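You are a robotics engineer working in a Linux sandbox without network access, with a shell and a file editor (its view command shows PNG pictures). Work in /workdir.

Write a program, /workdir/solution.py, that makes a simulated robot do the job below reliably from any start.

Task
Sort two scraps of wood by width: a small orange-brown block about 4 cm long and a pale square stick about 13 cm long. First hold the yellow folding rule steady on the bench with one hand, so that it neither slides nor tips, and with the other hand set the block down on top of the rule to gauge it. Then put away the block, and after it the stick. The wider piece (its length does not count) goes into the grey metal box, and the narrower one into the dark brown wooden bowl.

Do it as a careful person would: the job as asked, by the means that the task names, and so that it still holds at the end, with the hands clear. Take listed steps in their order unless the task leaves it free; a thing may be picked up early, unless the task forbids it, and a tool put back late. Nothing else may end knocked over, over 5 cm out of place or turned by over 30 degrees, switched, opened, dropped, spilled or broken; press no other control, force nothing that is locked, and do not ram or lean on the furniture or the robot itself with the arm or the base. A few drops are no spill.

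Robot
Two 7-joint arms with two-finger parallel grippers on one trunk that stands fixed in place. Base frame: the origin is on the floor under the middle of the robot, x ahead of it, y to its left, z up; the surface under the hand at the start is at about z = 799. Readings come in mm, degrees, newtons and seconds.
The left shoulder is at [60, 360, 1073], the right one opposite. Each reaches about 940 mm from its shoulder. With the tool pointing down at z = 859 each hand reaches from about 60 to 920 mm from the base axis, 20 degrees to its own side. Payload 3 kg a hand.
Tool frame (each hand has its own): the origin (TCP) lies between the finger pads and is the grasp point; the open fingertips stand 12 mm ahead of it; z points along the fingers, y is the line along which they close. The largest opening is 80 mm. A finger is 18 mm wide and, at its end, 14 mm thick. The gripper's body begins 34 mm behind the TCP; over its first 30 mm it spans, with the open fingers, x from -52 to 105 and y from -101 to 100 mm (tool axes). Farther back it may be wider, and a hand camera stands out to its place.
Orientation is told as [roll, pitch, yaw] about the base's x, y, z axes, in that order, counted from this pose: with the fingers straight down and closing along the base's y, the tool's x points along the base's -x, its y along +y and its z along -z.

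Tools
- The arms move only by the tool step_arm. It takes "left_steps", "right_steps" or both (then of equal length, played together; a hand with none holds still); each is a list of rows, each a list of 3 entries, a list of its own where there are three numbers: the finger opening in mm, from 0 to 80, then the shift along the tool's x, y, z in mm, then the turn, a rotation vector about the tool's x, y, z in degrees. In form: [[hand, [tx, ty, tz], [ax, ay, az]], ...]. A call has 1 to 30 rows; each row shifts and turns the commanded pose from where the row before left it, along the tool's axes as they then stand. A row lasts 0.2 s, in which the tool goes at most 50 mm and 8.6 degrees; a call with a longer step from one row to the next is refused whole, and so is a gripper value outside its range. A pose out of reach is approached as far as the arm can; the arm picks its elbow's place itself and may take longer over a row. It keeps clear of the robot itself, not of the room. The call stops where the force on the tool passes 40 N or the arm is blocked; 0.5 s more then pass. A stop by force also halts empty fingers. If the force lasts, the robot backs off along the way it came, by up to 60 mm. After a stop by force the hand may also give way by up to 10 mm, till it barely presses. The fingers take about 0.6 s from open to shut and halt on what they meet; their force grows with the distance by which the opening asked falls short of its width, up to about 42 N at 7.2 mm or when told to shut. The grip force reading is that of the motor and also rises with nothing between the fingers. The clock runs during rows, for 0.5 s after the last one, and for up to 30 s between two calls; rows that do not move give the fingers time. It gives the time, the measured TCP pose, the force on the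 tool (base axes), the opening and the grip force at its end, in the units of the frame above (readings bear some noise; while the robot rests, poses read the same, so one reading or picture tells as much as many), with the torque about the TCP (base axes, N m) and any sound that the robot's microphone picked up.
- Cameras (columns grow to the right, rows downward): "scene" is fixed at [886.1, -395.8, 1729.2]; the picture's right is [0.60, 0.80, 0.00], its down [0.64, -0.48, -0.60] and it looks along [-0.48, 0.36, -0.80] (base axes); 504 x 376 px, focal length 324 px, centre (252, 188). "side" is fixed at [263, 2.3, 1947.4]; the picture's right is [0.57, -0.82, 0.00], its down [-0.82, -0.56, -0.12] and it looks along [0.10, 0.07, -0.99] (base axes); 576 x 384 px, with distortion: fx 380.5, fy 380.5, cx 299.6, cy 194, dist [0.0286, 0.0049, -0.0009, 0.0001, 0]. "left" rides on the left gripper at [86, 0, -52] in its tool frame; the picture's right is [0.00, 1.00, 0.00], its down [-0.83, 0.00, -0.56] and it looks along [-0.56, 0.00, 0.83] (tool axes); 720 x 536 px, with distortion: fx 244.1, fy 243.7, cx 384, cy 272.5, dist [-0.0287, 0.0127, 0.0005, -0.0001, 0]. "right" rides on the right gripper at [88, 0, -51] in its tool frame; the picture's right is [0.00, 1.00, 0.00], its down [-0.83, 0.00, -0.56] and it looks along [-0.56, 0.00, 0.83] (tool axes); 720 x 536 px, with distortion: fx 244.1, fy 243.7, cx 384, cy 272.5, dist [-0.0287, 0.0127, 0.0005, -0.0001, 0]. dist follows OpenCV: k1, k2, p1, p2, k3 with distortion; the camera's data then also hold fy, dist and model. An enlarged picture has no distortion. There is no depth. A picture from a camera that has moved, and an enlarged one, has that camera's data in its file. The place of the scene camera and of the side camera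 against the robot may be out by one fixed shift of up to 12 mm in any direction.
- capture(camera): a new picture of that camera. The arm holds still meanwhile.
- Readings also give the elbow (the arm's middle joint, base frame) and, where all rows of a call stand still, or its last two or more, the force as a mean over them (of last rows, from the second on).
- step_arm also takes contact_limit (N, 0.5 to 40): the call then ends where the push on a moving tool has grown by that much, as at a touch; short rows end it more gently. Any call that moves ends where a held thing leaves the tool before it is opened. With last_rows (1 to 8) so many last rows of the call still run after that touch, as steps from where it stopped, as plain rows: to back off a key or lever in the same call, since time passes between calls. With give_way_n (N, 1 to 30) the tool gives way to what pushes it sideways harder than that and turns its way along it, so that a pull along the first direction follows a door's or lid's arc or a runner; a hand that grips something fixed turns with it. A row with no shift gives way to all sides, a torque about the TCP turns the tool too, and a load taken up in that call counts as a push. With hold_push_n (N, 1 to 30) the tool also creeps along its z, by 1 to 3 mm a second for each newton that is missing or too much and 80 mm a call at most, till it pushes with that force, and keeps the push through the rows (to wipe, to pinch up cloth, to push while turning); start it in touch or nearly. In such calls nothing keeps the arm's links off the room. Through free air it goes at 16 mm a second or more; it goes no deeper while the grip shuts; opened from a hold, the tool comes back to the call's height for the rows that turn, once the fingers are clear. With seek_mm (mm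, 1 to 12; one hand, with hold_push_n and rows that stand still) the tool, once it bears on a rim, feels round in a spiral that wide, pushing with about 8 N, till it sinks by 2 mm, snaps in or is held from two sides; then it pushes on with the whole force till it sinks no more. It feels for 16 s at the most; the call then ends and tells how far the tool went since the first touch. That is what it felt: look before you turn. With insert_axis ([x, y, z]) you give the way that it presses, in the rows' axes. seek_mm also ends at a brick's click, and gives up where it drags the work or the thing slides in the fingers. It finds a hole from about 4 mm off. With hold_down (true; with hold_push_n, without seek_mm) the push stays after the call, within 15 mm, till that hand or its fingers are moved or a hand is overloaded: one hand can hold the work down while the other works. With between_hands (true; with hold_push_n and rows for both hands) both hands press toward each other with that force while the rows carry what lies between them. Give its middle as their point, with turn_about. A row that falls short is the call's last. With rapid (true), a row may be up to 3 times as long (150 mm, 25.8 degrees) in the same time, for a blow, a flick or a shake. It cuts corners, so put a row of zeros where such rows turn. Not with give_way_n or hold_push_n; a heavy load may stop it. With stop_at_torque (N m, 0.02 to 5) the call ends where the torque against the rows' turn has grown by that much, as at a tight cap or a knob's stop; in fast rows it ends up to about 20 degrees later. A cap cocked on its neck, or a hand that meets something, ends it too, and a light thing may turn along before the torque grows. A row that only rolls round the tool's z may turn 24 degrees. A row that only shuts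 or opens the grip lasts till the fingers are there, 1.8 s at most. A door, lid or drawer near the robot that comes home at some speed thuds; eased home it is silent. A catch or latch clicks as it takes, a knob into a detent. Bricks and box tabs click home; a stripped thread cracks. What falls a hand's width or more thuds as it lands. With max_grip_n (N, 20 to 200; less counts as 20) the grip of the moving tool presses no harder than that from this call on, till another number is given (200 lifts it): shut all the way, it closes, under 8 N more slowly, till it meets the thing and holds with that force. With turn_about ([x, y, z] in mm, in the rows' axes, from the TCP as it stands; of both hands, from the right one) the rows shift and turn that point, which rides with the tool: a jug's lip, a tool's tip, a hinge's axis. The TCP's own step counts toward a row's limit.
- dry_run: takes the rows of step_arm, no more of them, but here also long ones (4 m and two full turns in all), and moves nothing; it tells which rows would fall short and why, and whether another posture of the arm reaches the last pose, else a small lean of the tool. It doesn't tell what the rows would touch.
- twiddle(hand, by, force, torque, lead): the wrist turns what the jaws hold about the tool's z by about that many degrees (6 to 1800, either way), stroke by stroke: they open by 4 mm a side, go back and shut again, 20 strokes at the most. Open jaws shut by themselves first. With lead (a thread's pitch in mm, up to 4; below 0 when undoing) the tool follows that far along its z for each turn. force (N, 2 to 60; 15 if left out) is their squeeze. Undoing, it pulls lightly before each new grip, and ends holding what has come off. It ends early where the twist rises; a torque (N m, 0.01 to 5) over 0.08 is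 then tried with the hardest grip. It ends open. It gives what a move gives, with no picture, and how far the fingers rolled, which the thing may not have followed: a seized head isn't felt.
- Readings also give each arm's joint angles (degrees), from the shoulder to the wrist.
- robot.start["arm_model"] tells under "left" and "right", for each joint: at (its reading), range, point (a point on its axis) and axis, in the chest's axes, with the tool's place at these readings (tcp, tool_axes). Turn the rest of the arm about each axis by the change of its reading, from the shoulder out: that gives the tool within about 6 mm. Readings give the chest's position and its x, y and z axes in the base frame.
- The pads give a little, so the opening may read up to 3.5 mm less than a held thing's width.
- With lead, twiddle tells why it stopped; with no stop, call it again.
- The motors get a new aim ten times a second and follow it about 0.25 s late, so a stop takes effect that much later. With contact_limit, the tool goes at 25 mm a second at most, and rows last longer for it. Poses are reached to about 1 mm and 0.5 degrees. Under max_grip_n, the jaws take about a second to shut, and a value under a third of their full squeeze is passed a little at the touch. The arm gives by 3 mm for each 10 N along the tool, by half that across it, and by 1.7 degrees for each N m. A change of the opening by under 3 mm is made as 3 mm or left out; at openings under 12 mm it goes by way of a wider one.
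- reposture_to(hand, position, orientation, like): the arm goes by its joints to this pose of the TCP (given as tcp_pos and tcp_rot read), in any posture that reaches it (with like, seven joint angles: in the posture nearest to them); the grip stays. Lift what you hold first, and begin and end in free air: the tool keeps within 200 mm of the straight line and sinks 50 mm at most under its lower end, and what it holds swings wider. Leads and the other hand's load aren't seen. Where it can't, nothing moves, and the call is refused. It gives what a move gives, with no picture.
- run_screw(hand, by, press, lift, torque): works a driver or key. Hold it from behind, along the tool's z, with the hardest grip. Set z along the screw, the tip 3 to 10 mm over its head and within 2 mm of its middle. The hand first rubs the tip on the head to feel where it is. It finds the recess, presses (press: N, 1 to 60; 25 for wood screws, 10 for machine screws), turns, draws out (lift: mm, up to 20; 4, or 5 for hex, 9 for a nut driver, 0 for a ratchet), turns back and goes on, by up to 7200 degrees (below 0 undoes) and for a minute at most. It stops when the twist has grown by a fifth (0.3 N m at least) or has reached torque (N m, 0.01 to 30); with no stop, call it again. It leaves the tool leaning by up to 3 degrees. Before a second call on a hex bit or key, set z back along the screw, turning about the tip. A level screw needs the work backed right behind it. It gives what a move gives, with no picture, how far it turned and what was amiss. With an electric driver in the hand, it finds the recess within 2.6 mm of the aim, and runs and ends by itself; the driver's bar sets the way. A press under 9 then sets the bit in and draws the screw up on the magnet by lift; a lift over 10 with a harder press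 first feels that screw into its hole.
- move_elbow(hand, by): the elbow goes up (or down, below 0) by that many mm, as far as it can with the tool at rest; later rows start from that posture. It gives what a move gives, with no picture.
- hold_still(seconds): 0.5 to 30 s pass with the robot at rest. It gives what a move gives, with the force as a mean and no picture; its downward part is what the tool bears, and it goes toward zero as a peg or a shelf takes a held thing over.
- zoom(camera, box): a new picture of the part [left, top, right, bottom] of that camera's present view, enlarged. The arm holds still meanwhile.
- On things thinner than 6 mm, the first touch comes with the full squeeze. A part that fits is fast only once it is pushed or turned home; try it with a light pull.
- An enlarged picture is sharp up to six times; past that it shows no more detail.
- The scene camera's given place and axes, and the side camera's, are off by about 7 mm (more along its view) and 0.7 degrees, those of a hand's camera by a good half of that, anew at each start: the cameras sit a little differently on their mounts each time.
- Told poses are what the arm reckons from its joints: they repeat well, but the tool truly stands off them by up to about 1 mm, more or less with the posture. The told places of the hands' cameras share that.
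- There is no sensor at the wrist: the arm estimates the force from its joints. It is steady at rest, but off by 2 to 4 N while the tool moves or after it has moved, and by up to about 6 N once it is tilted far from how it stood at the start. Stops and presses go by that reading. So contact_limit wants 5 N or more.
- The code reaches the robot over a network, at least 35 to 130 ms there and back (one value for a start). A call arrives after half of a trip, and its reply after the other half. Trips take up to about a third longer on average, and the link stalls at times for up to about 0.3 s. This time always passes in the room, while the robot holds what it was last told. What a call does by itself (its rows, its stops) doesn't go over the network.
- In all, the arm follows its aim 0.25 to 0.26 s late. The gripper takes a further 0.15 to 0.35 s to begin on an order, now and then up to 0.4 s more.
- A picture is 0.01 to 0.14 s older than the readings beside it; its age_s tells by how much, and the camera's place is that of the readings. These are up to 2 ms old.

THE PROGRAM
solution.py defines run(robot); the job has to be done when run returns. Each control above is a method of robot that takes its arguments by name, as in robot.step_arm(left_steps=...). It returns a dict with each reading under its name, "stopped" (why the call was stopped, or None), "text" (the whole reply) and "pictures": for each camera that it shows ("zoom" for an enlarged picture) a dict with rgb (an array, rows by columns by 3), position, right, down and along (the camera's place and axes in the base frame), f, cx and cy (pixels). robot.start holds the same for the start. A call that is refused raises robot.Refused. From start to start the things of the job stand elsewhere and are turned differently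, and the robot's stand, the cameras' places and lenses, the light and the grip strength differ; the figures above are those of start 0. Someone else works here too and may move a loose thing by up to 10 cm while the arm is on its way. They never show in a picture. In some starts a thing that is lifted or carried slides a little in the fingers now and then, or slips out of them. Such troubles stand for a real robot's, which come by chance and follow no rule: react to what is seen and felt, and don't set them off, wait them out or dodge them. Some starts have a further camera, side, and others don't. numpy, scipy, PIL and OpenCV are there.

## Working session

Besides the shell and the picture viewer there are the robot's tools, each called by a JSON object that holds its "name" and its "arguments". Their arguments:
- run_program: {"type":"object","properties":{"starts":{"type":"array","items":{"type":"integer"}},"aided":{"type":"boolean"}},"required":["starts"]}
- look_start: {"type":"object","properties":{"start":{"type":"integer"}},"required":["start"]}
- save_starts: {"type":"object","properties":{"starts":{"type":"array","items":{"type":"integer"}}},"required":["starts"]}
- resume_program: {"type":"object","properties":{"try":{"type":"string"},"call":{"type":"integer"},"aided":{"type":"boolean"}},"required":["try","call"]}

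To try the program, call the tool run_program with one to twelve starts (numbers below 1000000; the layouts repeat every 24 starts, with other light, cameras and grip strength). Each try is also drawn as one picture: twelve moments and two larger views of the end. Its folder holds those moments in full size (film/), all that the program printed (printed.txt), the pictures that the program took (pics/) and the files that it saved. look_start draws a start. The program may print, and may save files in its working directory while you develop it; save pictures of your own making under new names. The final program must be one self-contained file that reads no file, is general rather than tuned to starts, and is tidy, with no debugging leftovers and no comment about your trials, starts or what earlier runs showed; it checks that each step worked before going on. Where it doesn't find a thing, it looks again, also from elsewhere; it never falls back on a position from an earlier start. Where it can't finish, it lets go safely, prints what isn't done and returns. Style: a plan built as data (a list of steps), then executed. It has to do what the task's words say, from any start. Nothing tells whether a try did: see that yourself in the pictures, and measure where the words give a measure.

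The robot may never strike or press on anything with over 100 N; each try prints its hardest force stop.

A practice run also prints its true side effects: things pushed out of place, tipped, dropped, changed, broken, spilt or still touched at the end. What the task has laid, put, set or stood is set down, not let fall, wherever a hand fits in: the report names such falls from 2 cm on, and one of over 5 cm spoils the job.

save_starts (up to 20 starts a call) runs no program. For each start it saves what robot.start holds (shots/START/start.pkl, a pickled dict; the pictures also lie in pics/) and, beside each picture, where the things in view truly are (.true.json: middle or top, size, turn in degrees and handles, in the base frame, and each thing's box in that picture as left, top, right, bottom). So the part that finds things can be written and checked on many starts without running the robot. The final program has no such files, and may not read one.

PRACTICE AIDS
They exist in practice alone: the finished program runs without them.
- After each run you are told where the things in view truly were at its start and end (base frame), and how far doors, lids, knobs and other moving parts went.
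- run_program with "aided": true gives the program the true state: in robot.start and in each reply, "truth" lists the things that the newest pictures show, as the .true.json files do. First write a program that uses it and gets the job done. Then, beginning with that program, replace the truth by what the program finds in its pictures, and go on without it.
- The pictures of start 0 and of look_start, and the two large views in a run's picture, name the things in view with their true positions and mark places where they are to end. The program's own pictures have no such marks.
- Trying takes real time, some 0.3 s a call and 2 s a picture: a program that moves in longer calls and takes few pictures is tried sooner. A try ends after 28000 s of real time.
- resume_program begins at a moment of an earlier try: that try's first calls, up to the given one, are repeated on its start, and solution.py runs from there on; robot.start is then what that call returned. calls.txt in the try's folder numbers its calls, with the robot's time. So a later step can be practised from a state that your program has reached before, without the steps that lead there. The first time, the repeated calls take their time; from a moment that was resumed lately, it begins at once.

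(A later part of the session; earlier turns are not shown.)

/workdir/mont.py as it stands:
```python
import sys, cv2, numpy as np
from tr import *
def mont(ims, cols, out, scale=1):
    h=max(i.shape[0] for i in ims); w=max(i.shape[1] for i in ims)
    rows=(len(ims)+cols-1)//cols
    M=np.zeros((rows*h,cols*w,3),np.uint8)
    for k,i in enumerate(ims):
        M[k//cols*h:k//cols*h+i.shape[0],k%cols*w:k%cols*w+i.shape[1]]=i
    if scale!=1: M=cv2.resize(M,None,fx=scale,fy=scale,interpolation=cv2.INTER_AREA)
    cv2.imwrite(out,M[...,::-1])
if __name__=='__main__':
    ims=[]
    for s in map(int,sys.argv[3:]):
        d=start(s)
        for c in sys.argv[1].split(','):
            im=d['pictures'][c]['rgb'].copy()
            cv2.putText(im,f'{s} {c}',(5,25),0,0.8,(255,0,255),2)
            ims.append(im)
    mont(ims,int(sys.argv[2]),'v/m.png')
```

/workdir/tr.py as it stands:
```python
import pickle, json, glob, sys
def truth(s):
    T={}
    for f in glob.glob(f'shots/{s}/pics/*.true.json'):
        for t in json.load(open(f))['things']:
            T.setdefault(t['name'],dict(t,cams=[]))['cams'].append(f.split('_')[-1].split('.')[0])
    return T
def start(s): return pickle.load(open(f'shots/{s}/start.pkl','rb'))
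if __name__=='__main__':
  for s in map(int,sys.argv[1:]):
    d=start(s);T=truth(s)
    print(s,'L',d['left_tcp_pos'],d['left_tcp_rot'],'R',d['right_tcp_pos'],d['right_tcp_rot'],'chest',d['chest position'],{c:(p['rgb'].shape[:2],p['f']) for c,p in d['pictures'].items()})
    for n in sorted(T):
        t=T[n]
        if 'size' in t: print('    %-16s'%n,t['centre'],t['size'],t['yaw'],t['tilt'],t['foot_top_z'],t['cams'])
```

View /workdir/v/m1.png

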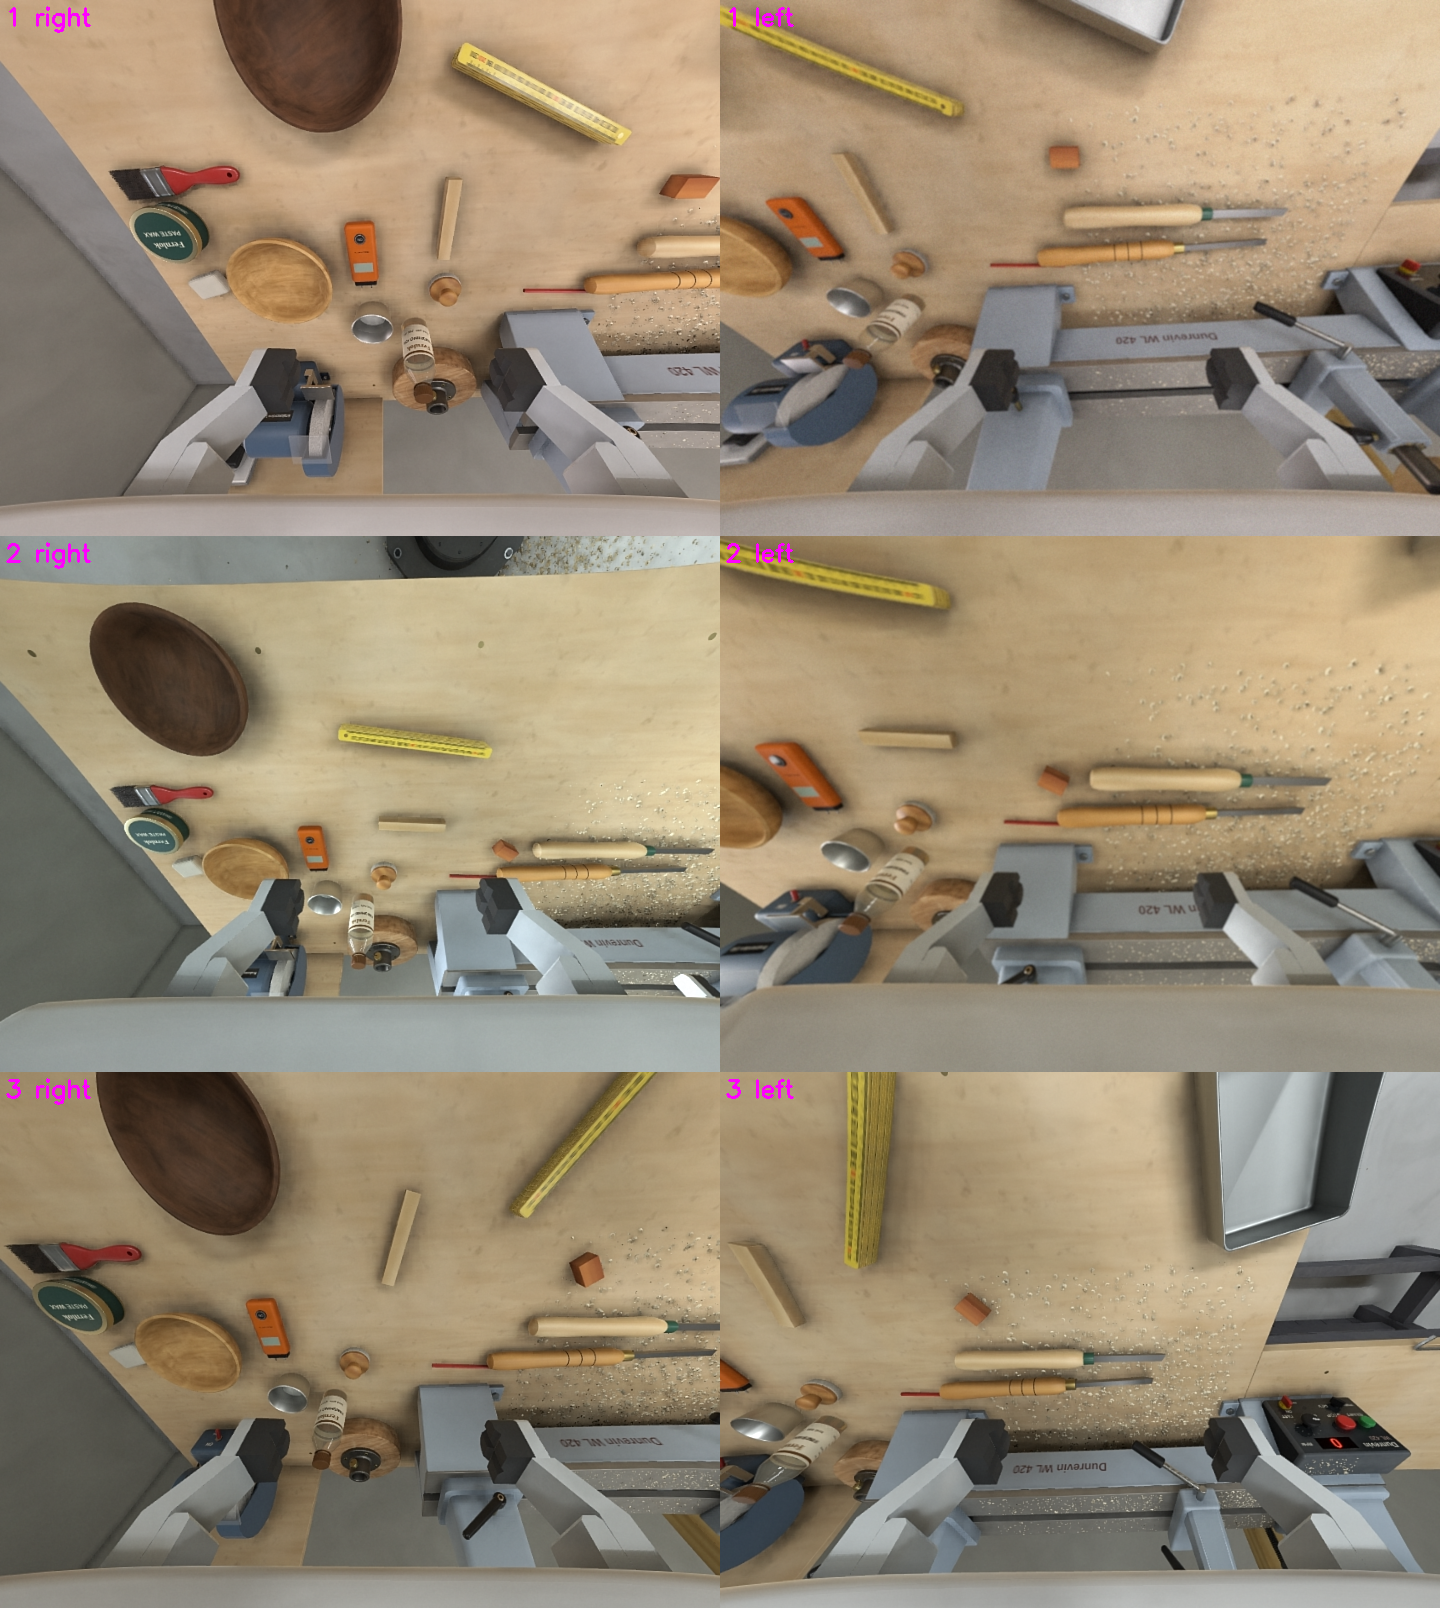

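View /workdir/v/m2.png

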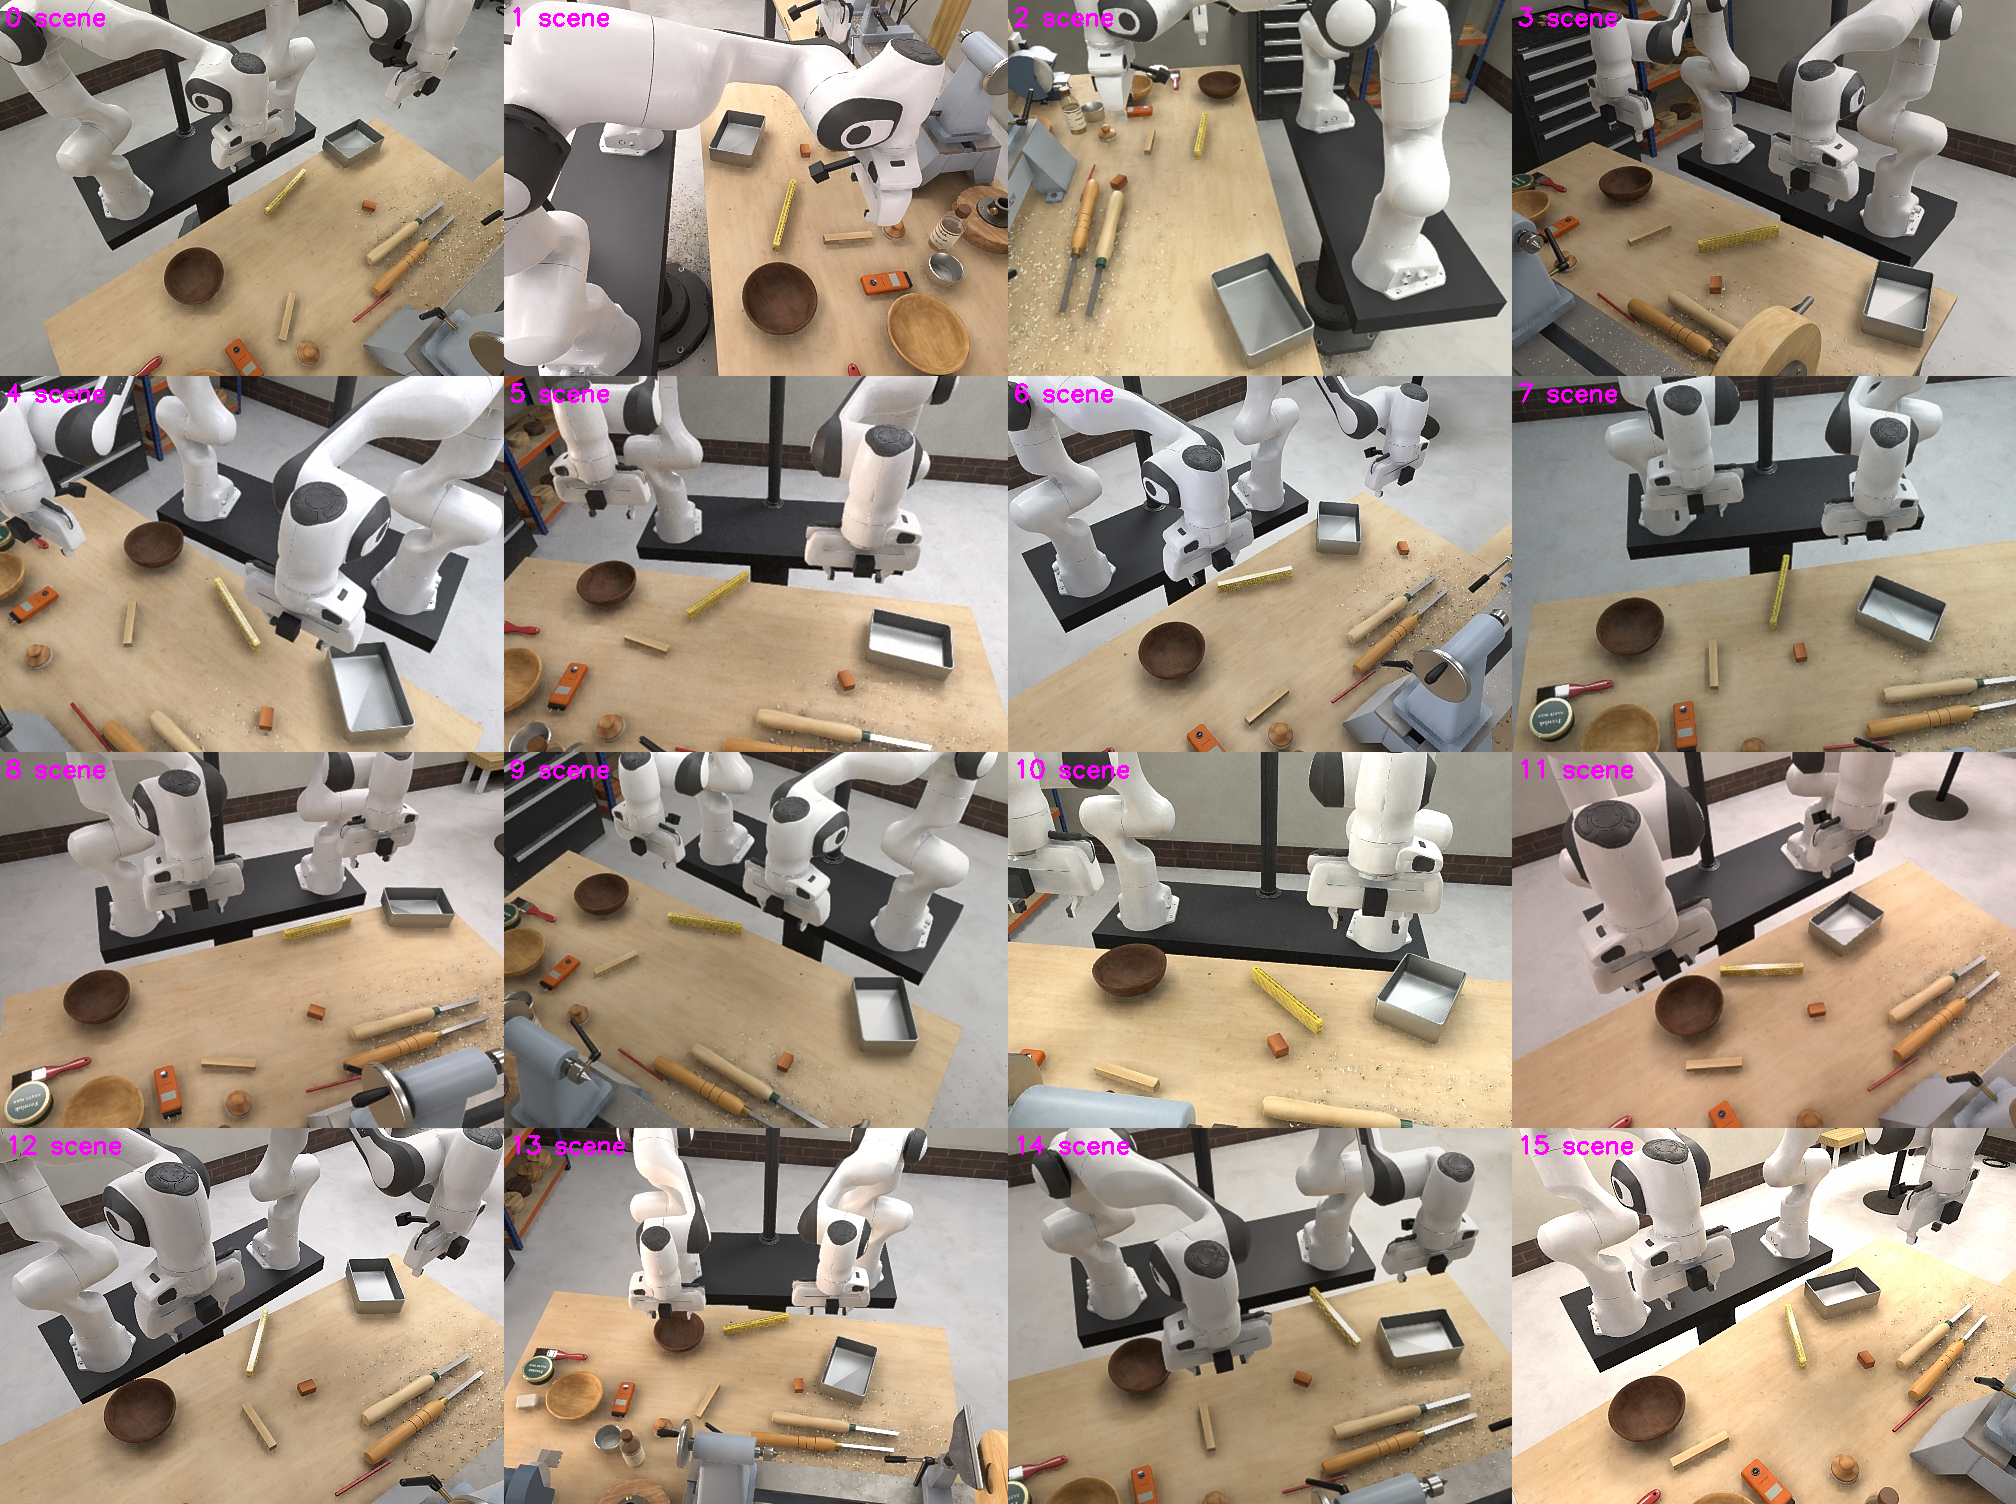

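```bash
cd /workdir; cat > solution.py <<'E'
import numpy as np, pickle, time
from scipy.spatial.transform import Rotation as Rot
def show(tag,r):
    print('==',tag,[k for k in r if not k.startswith(('left_','right_','chest'))]); print(r['text'])
    for c,p in r.get('pictures',{}).items(): print(c,{a:(b if a!='rgb' else b.shape) for a,b in p.items()})
def run(robot):
    print([a for a in dir(robot) if not a.startswith('_')])
    print(robot.start.get('truth'))
    t=time.time()
    r=robot.step_arm(left_steps=[[80,[0,0,20],[0,0,0]]]*5); show('step',r); print(time.time()-t)
    r=robot.dry_run(left_steps=[[80,[0,-200,0],[0,0,0]],[80,[130,-200,0],[0,0,0]]]); show('dry',r)
    r=robot.dry_run(left_steps=[[80,[0,-100,0],[0,0,0]],[80,[-600,0,0],[0,0,0]]]); show('dry',r)
    r=robot.dry_run(left_steps=[[80,[0,0,0],[0,0,90]],[80,[0,0,0],[0,0,90]]],right_steps=[[80,[0,0,0],[0,0,-90]],[80,[0,0,0],[0,0,-90]]]); show('dry',r)
    r=robot.dry_run(left_steps=[[80,[0,0,10],[0,0,0]]]); show('dry',r); print(r)
    t=time.time()
    r=robot.capture(camera='left'); show('cap',r); print(time.time()-t)
    r=robot.zoom(camera='left',box=[200,250,560,518]); show('zoom',r)
    r=robot.zoom(camera='right',box=[200,250,560,518]); 
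    r=robot.zoom(camera='scene',box=[200,100,320,220]); show('zoom',r)
    r=robot.step_arm(left_steps=[[0,[0,0,0],[0,0,0]]]); show('shut',r)
    r=robot.capture(camera='left')
E
```

```text
(no output)
```

{"name": "run_program", "arguments": {"starts": [0], "aided": true}}

```text
start 0: the program ran to its end; ended at 4 s after 11 calls; force stops 0; side effects: none; picture: runs/002_start0/film.png
truly, at the start (base frame, mm): folding rule middle [398.0, 105.0, 816.0], turned 105.0 degrees; wood offcut middle [615.0, 299.0, 811.0], turned -146.0 degrees; offcut tray middle [376.0, 468.0, 829.0], turned -92.0 degrees; ash pen blank middle [730.0, -166.0, 809.0], turned 128.0 degrees; walnut bowl middle [492.0, -318.0, 830.0], turned 110.0 degrees; skew scraper middle [755.0, 327.0, 817.0], turned 89.0 degrees; banjo lock lever middle [897.0, 500.0, 938.0], turned to -0.0 degrees (shut 0.0, open 70.0)
truly, at the end (base frame, mm): folding rule middle [398.0, 105.0, 816.0], turned 105.0 degrees; wood offcut middle [615.0, 299.0, 811.0], turned -146.0 degrees; offcut tray middle [376.0, 468.0, 829.0], turned -92.0 degrees; ash pen blank middle [730.0, -166.0, 809.0], turned 128.0 degrees; walnut bowl middle [492.0, -318.0, 830.0], turned 110.0 degrees; skew scraper middle [755.0, 327.0, 817.0], turned 89.0 degrees; dovetail scraper middle [821.0, 288.0, 817.0], turned 92.0 degrees; banjo lock lever middle [897.0, 500.0, 938.0], turned to -0.0 degrees (shut 0.0, open 70.0)
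truly, parts that move: banjo lock lever turns from 0 (shut) to 70 (open) degrees: -0 at the start, -0 to -0 on the way, -0 at the end
ze': [422.0, 37.0, 37.0], 'yaw': 92.0, 'tilt': 9, 'foot_top_z': [794.0, 839.0]}, {'name': 'banjo lock lever', 'centre': [897.0, 500.0, 938.0], 'handles': [[892.0, 479.0, 923.0]], 'moves': 'turns', 'axis': [-1.0, -0.02, 0.0], 'pivot': [933.0, 560.0, 980.0], 'now': -0.0, 'shut_open': [0.0, 70.0]}], 'pictures': {}}
== cap ['stopped', 'text', 'taken', 'truth', 'pictures']
taken
left {'position': array([ 453.3,  385.7, 1132.4]), 'right': array([-0.0023,  1.    , -0.0014]), 'down': array([0.8269, 0.0026, 0.5622]), 'along': array([ 5.622e-01,  2.000e-04, -8.270e-01]), 'f': 244.1, 'cx': 384.0, 'cy': 272.5, 'fy': 243.7, 'dist': array([-0.0287,  0.0127,  0.0005, -0.0001,  0.    ]), 'model': 'radial', 'age_s': 0.064, 'rgb': (536, 720, 3)}
0.9182617664337158
== zoom ['stopped', 'text', '1.97 times; it has an f, cx and cy of its own', 'truth', 'pictures']
1.97 times; it has an f, cx and cy of its own
zoom {'position': array([ 453.3,  385.7, 1132.4]), 'right': array([-0.0022,  1.    , -0.0014]), 'down': array([0.827 , 0.0026, 0.5622]), 'along': array([ 5.622e-01,  2.000e-04, -8.270e-01]), 'f': 481.3, 'cx': 367.9, 'cy': 46.4, 'age_s': 0.064, 'rgb': (540, 720, 3)}
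== zoom ['stopped', 'text', '3.13 times; it has an f, cx and cy of its own', 'truth', 'pictures']
3.13 times; it has an f, cx and cy of its own
zoom {'position': array([ 886.1, -395.8, 1729.2]), 'right': array([0.5987, 0.801 , 0.    ]), 'down': array([ 0.638 , -0.4769, -0.6046]), 'along': array([-0.4843,  0.362 , -0.7965]), 'f': 1015.9, 'cx': 226.9, 'cy': 275.7, 'age_s': 0.082, 'rgb': (376, 504, 3)}
== shut ['stopped', 'text', 'clock', "left joints allow a turn about the tool's z of", 'truth', 'pictures']
clock: 4.2
left_tcp_pos: [540.6, 385.7, 1079.8]
left_tcp_rot: [0.0, 0.0, 0.2]
left_contact_force: [0.6, -0.7, -0.4]
left_mean force: [0.61, -0.59, -0.33]
left_wrist_torque: [0.01, 0.08, 0.01]
left_width: 0.0
left_finger_force: 32.8
left_joint angles: [-1.8, -11.7, -1.2, 130.4, -0.2, 61.2, -2.7]
left_elbow: [77.0, 362.0, 1399.0]
right_tcp_pos: [406.3, -61.7, 1100.8]
right_tcp_rot: [0.0, 0.0, -0.1]
right_contact_force: [-0.1, 0.4, -0.7]
right_mean force: [-0.02, 0.37, -0.71]
right_wrist_torque: [0.08, -0.02, 0.11]
right_width: 80.0
right_finger_force: 0.1
right_joint angles: [32.0, -17.1, 8.1, 132.5, 2.6, 64.5, 38.7]
right_elbow: [41.1, -357.9, 1398.9]
left joints allow a turn about the tool's z of: [210.0, -120.0]
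chest position: [0.1, 0.0, 1073.0]
chest axes: [[1.0, 0.0, 0.0], [0.0, 1.0, 0.0], [0.0, 0.0, 1.0]]
```

```bash
cd /workdir; ls -R runs | head -40; cat runs/002_start0/calls.txt; cut -c1-700 runs/002_start0/printed.txt | head -52 | grep -v '^right_\|^chest'
```

```text
runs:
002_start0

runs/002_start0:
calls.txt
film
film.png
pics
printed.txt
solution.py

runs/002_start0/film:
00_0s.png
01_0s.png
02_0s.png
03_0s.png
04_0s.png
05_0s.png
06_4s.png
07_4s.png
08_4s.png
09_4s.png
10_4s.png
11_4s.png

runs/002_start0/pics:
000_left.json
000_left.png
000_right.json
000_right.png
000_scene.json
000_scene.png
000_side.json
000_side.png
006_left.json
006_left.png
007_zoom.json
007_zoom.png
008_zoom.json
008_zoom.png
1 1.6 s step_arm
2 1.7 s dry_run
3 1.8 s dry_run
4 1.9 s dry_run
5 2.0 s dry_run
6 2.1 s capture
7 2.2 s zoom
8 2.3 s zoom
9 2.4 s zoom
10 4.2 s step_arm
11 4.3 s capture
['Refused', 'start']
[{'name': 'folding rule', 'centre': [398.0, 105.0, 816.0], 'size': [235.0, 17.0, 34.0], 'yaw': 105.0, 'tilt': 0, 'foot_top_z': [799.0, 833.0]}, {'name': 'wood offcut', 'centre': [615.0, 299.0, 811.0], 'size': [42.0, 28.0, 24.0], 'yaw': -146.0, 'tilt': 0, 'foot_top_z': [799.0, 823.0]}, {'name': 'offcut tray', 'centre': [376.0, 468.0, 829.0], 'size': [200.0, 140.0, 60.0], 'yaw': -92.0, 'tilt': 0, 'foot_top_z': [799.0, 859.0]}, {'name': 'ash pen blank', 'centre': [730.0, -166.0, 809.0], 'size': [130.0, 20.0, 20.0], 'yaw': 128.0, 'tilt': 0, 'foot_top_z': [799.0, 819.0]}, {'name': 'walnut bowl', 'centre': [492.0, -318.0, 830.0], 'size': [169.0, 165.0, 62.0], 'yaw': 110.0, 'tilt': 0, 'foot_top_z':
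== step ['stopped', 'text', 'clock', "left joints allow a turn about the tool's z of", 'truth', 'pictures']
clock: 1.6
left_tcp_pos: [540.6, 385.5, 1079.7]
left_tcp_rot: [0.0, 0.0, 0.1]
left_contact_force: [0.4, -0.3, -0.4]
left_wrist_torque: [-0.03, 0.05, 0.0]
left_width: 80.0
left_finger_force: 0.0
left_joint angles: [-1.8, -11.7, -1.2, 130.4, -0.2, 61.2, -2.7]
left_elbow: [77.0, 362.0, 1399.0]
left joints allow a turn about the tool's z of: [210.0, -120.0]
1.3438010215759277
== dry ['stopped', 'text', 'left hand would fall short', 'truth', 'pictures']
left hand would fall short: row 2 (row 2: the arm would meet the other arm; short by 60.0 mm and 0.0 degrees; no clear posture reaches the last pose from here; it does with the tool turned by [-30.0, 0.0, 0.0] degrees about the base axes)
== dry ['stopped', 'text', 'left hand would fall short', 'truth', 'pictures']
left hand would fall short: row 2 (row 2: the arm is stretched; short by 309.0 mm and 0.0 degrees; no clear posture reaches the last pose from here)
== dry ['stopped', 'text', 'every row is in reach', 'truth', 'pictures']
every row is in reach
== dry ['stopped', 'text', 'every row is in reach', 'truth', 'pictures']
every row is in reach
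{'stopped': None, 'text': 'every row is in reach', 'every row is in reach': '', 'truth': [{'name': 'folding rule', 'centre': [398.0, 105.0, 816.0], 'size': [235.0, 17.0, 34.0], 'yaw': 105.0, 'tilt': 0, 'foot_top_z': [799.0, 833.0]}, {'name': 'wood offcut', 'centre': [615.0, 299.0, 811.0], 'size': [42.0, 28.0, 24.0], 'yaw': -146.0, 'tilt': 0, 'foot_top_z': [799.0, 823.0]}, {'name': 'offcut tray', 'centre': [376.0, 468.0, 829.0], 'size': [200.0, 140.0, 60.0], 'yaw': -92.0, 'tilt': 0, 'foot_top_z': [799.0, 859.0]}, {'name': 'ash pen blank', 'centre': [730.0, -166.0, 809.0], 'size': [130.0, 20.0, 20.0], 'yaw': 128.0, 'tilt': 0, 'foot_top_z': [799.0, 819.0]}, {'name': 'walnut bowl', 'centre': [49
== cap ['stopped', 'text', 'taken', 'truth', 'pictures']
taken
left {'position': array([ 453.3,  385.7, 1132.4]), 'right': array([-0.0023,  1.    , -0.0014]), 'down': array([0.8269, 0.0026, 0.5622]), 'along': array([ 5.622e-01,  2.000e-04, -8.270e-01]), 'f': 244.1, 'cx': 384.0, 'cy': 272.5, 'fy': 243.7, 'dist': array([-0.0287,  0.0127,  0.0005, -0.0001,  0.    ]), 'model': 'radial', 'age_s': 0.064, 'rgb': (536, 720, 3)}
0.9182617664337158
== zoom ['stopped', 'text', '1.97 times; it has an f, cx and cy of its own', 'truth', 'pictures']
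1.97 times; it has an f, cx and cy of its own
zoom {'position': array([ 453.3,  385.7, 1132.4]), 'right': array([-0.0022,  1.    , -0.0014]), 'down': array([0.827 , 0.0026, 0.5622]), 'along': array([ 5.622e-01,  2.000e-04, -8.270e-01]), 'f': 481.3, 'cx': 367.9, 'cy': 46.4, 'age_s': 0.064, 'rgb': (540, 720, 3)}
== zoom ['stopped', 'text', '3.13 times; it has an f, cx and cy of its own', 'truth', 'pictures']
3.13 times; it has an f, cx and cy of its own
zoom {'position': array([ 886.1, -395.8, 1729.2]), 'right': array([0.5987, 0.801 , 0.    ]), 'down': array([ 0.638 , -0.4769, -0.6046]), 'along': array([-0.4843,  0.362 , -0.7965]), 'f': 1015.9, 'cx': 226.9, 'cy': 275.7, 'age_s': 0.082, 'rgb': (376, 504, 3)}
== shut ['stopped', 'text', 'clock', "left joints allow a turn about the tool's z of", 'truth', 'pictures']
clock: 4.2
left_tcp_pos: [540.6, 385.7, 1079.8]
left_tcp_rot: [0.0, 0.0, 0.2]
left_contact_force: [0.6, -0.7, -0.4]
left_mean force: [0.61, -0.59, -0.33]
left_wrist_torque: [0.01, 0.08, 0.01]
left_width: 0.0
left_finger_force: 32.8
```

```bash
cd /workdir; cat > t1.py <<'E'
from tr import *; from mont import mont
import numpy as np, cv2
from scipy.spatial.transform import Rotation as Rot
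R0=np.diag([-1.,1,-1])
ims=[]
for s in range(8):
    d=start(s)
    for h in('left','right'):
        R=Rot.from_euler('xyz',d[h+'_tcp_rot'],degrees=True).as_matrix()@R0
        p=d['pictures'][h]
        print(s,h,np.round(R.T@(p['position']-d[h+'_tcp_pos']),1),np.round(R.T@p['along'],4),np.round(R.T@p['right'],4),p['cx'],p['cy'],p['fy'],p['dist'])
        if s<4: ims.append(cv2.resize(p['rgb'][320:440,200:590],None,fx=2,fy=2,interpolation=cv2.INTER_CUBIC))
mont(ims,2,'v/m.png')
E
python3 t1.py; python3 -c "
from mont import *
mont([cv2.imread('runs/002_start0/pics/'+n)[...,::-1] for n in ['007_zoom.png','011_left.png']],2,'v/m1.png')"
```

```text
0 left [ 87.1   0.2 -52.7] [-0.5622 -0.0011  0.827 ] [-0.      1.      0.0012] 384.0 272.5 243.7 [-0.0287  0.0127  0.0005 -0.0001  0.    ]
0 right [ 88.1   0.3 -52.4] [-0.5621 -0.0014  0.8271] [-0.0012  1.      0.001 ] 384.0 272.5 243.7 [-0.0287  0.0127  0.0005 -0.0001  0.    ]
1 left [ 87.3   0.1 -52.6] [-5.621e-01  7.000e-04  8.271e-01] [1.5e-03 1.0e+00 1.0e-04] 384.0 272.5 243.7 [-0.0287  0.0127  0.0005 -0.0001  0.    ]
1 right [ 86.9   0.5 -52.9] [-5.625e-01  5.000e-04  8.268e-01] [1.2e-03 1.0e+00 3.0e-04] 384.0 272.5 243.7 [-0.0287  0.0127  0.0005 -0.0001  0.    ]
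2 left [ 85.9   0.1 -51.1] [-5.614e-01 -8.000e-04  8.276e-01] [-1.3e-03  1.0e+00  2.0e-04] 384.0 272.5 243.7 [-0.0287  0.0127  0.0005 -0.0001  0.    ]
2 right [ 87.1   0.5 -53.3] [-5.612e-01  3.000e-04  8.277e-01] [6.e-04 1.e+00 2.e-04] 384.0 272.5 243.7 [-0.0287  0.0127  0.0005 -0.0001  0.    ]
3 left [ 87.2   0.4 -52.8] [-5.627e-01 -3.000e-04  8.267e-01] [-8.e-04  1.e+00 -2.e-04] 384.0 272.5 243.7 [-0.0287  0.0127  0.0005 -0.0001  0.    ]
3 right [ 87.    0.6 -53.5] [-5.621e-01 -6.000e-04  8.270e-01] [-8.e-04  1.e+00  3.e-04] 384.0 272.5 243.7 [-0.0287  0.0127  0.0005 -0.0001  0.    ]
4 left [ 87.2   0.3 -52.3] [-0.5638  0.0009  0.826 ] [1.7e-03 1.0e+00 2.0e-04] 384.0 272.5 243.7 [-0.0287  0.0127  0.0005 -0.0001  0.    ]
4 right [ 87.    0.4 -53. ] [-5.642e-01  6.000e-04  8.256e-01] [0.0011 1.     0.    ] 384.0 272.5 243.7 [-0.0287  0.0127  0.0005 -0.0001  0.    ]
5 left [ 86.2   0.4 -51.5] [-0.5631 -0.0012  0.8264] [-1.1e-03  1.0e+00  7.0e-04] 384.0 272.5 243.7 [-0.0287  0.0127  0.0005 -0.0001  0.    ]
5 right [ 84.9   0.5 -50.4] [-0.5628 -0.0012  0.8266] [-1.e-03  1.e+00  7.e-04] 384.0 272.5 243.7 [-0.0287  0.0127  0.0005 -0.0001  0.    ]
6 left [ 87.3   0.2 -52.5] [-0.5626  0.0027  0.8267] [ 9.0e-04  1.0e+00 -2.7e-03] 384.0 272.5 243.7 [-0.0287  0.0127  0.0005 -0.0001  0.    ]
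6 right [ 87.    0.5 -53. ] [-0.5624  0.0013  0.8268] [ 9.e-04  1.e+00 -1.e-03] 384.0 272.5 243.7 [-0.0287  0.0127  0.0005 -0.0001  0.    ]
7 left [ 87.3   0.3 -52.8] [-5.625e-01 -2.000e-04  8.268e-01] [-4.e-04  1.e+00 -1.e-04] 384.0 272.5 243.7 [-0.0287  0.0127  0.0005 -0.0001  0.    ]
7 right [ 86.9   0.7 -53. ] [-5.620e-01 -1.000e-04  8.271e-01] [0.e+00 1.e+00 1.e-04] 384.0 272.5 243.7 [-0.0287  0.0127  0.0005 -0.0001  0.    ]
```

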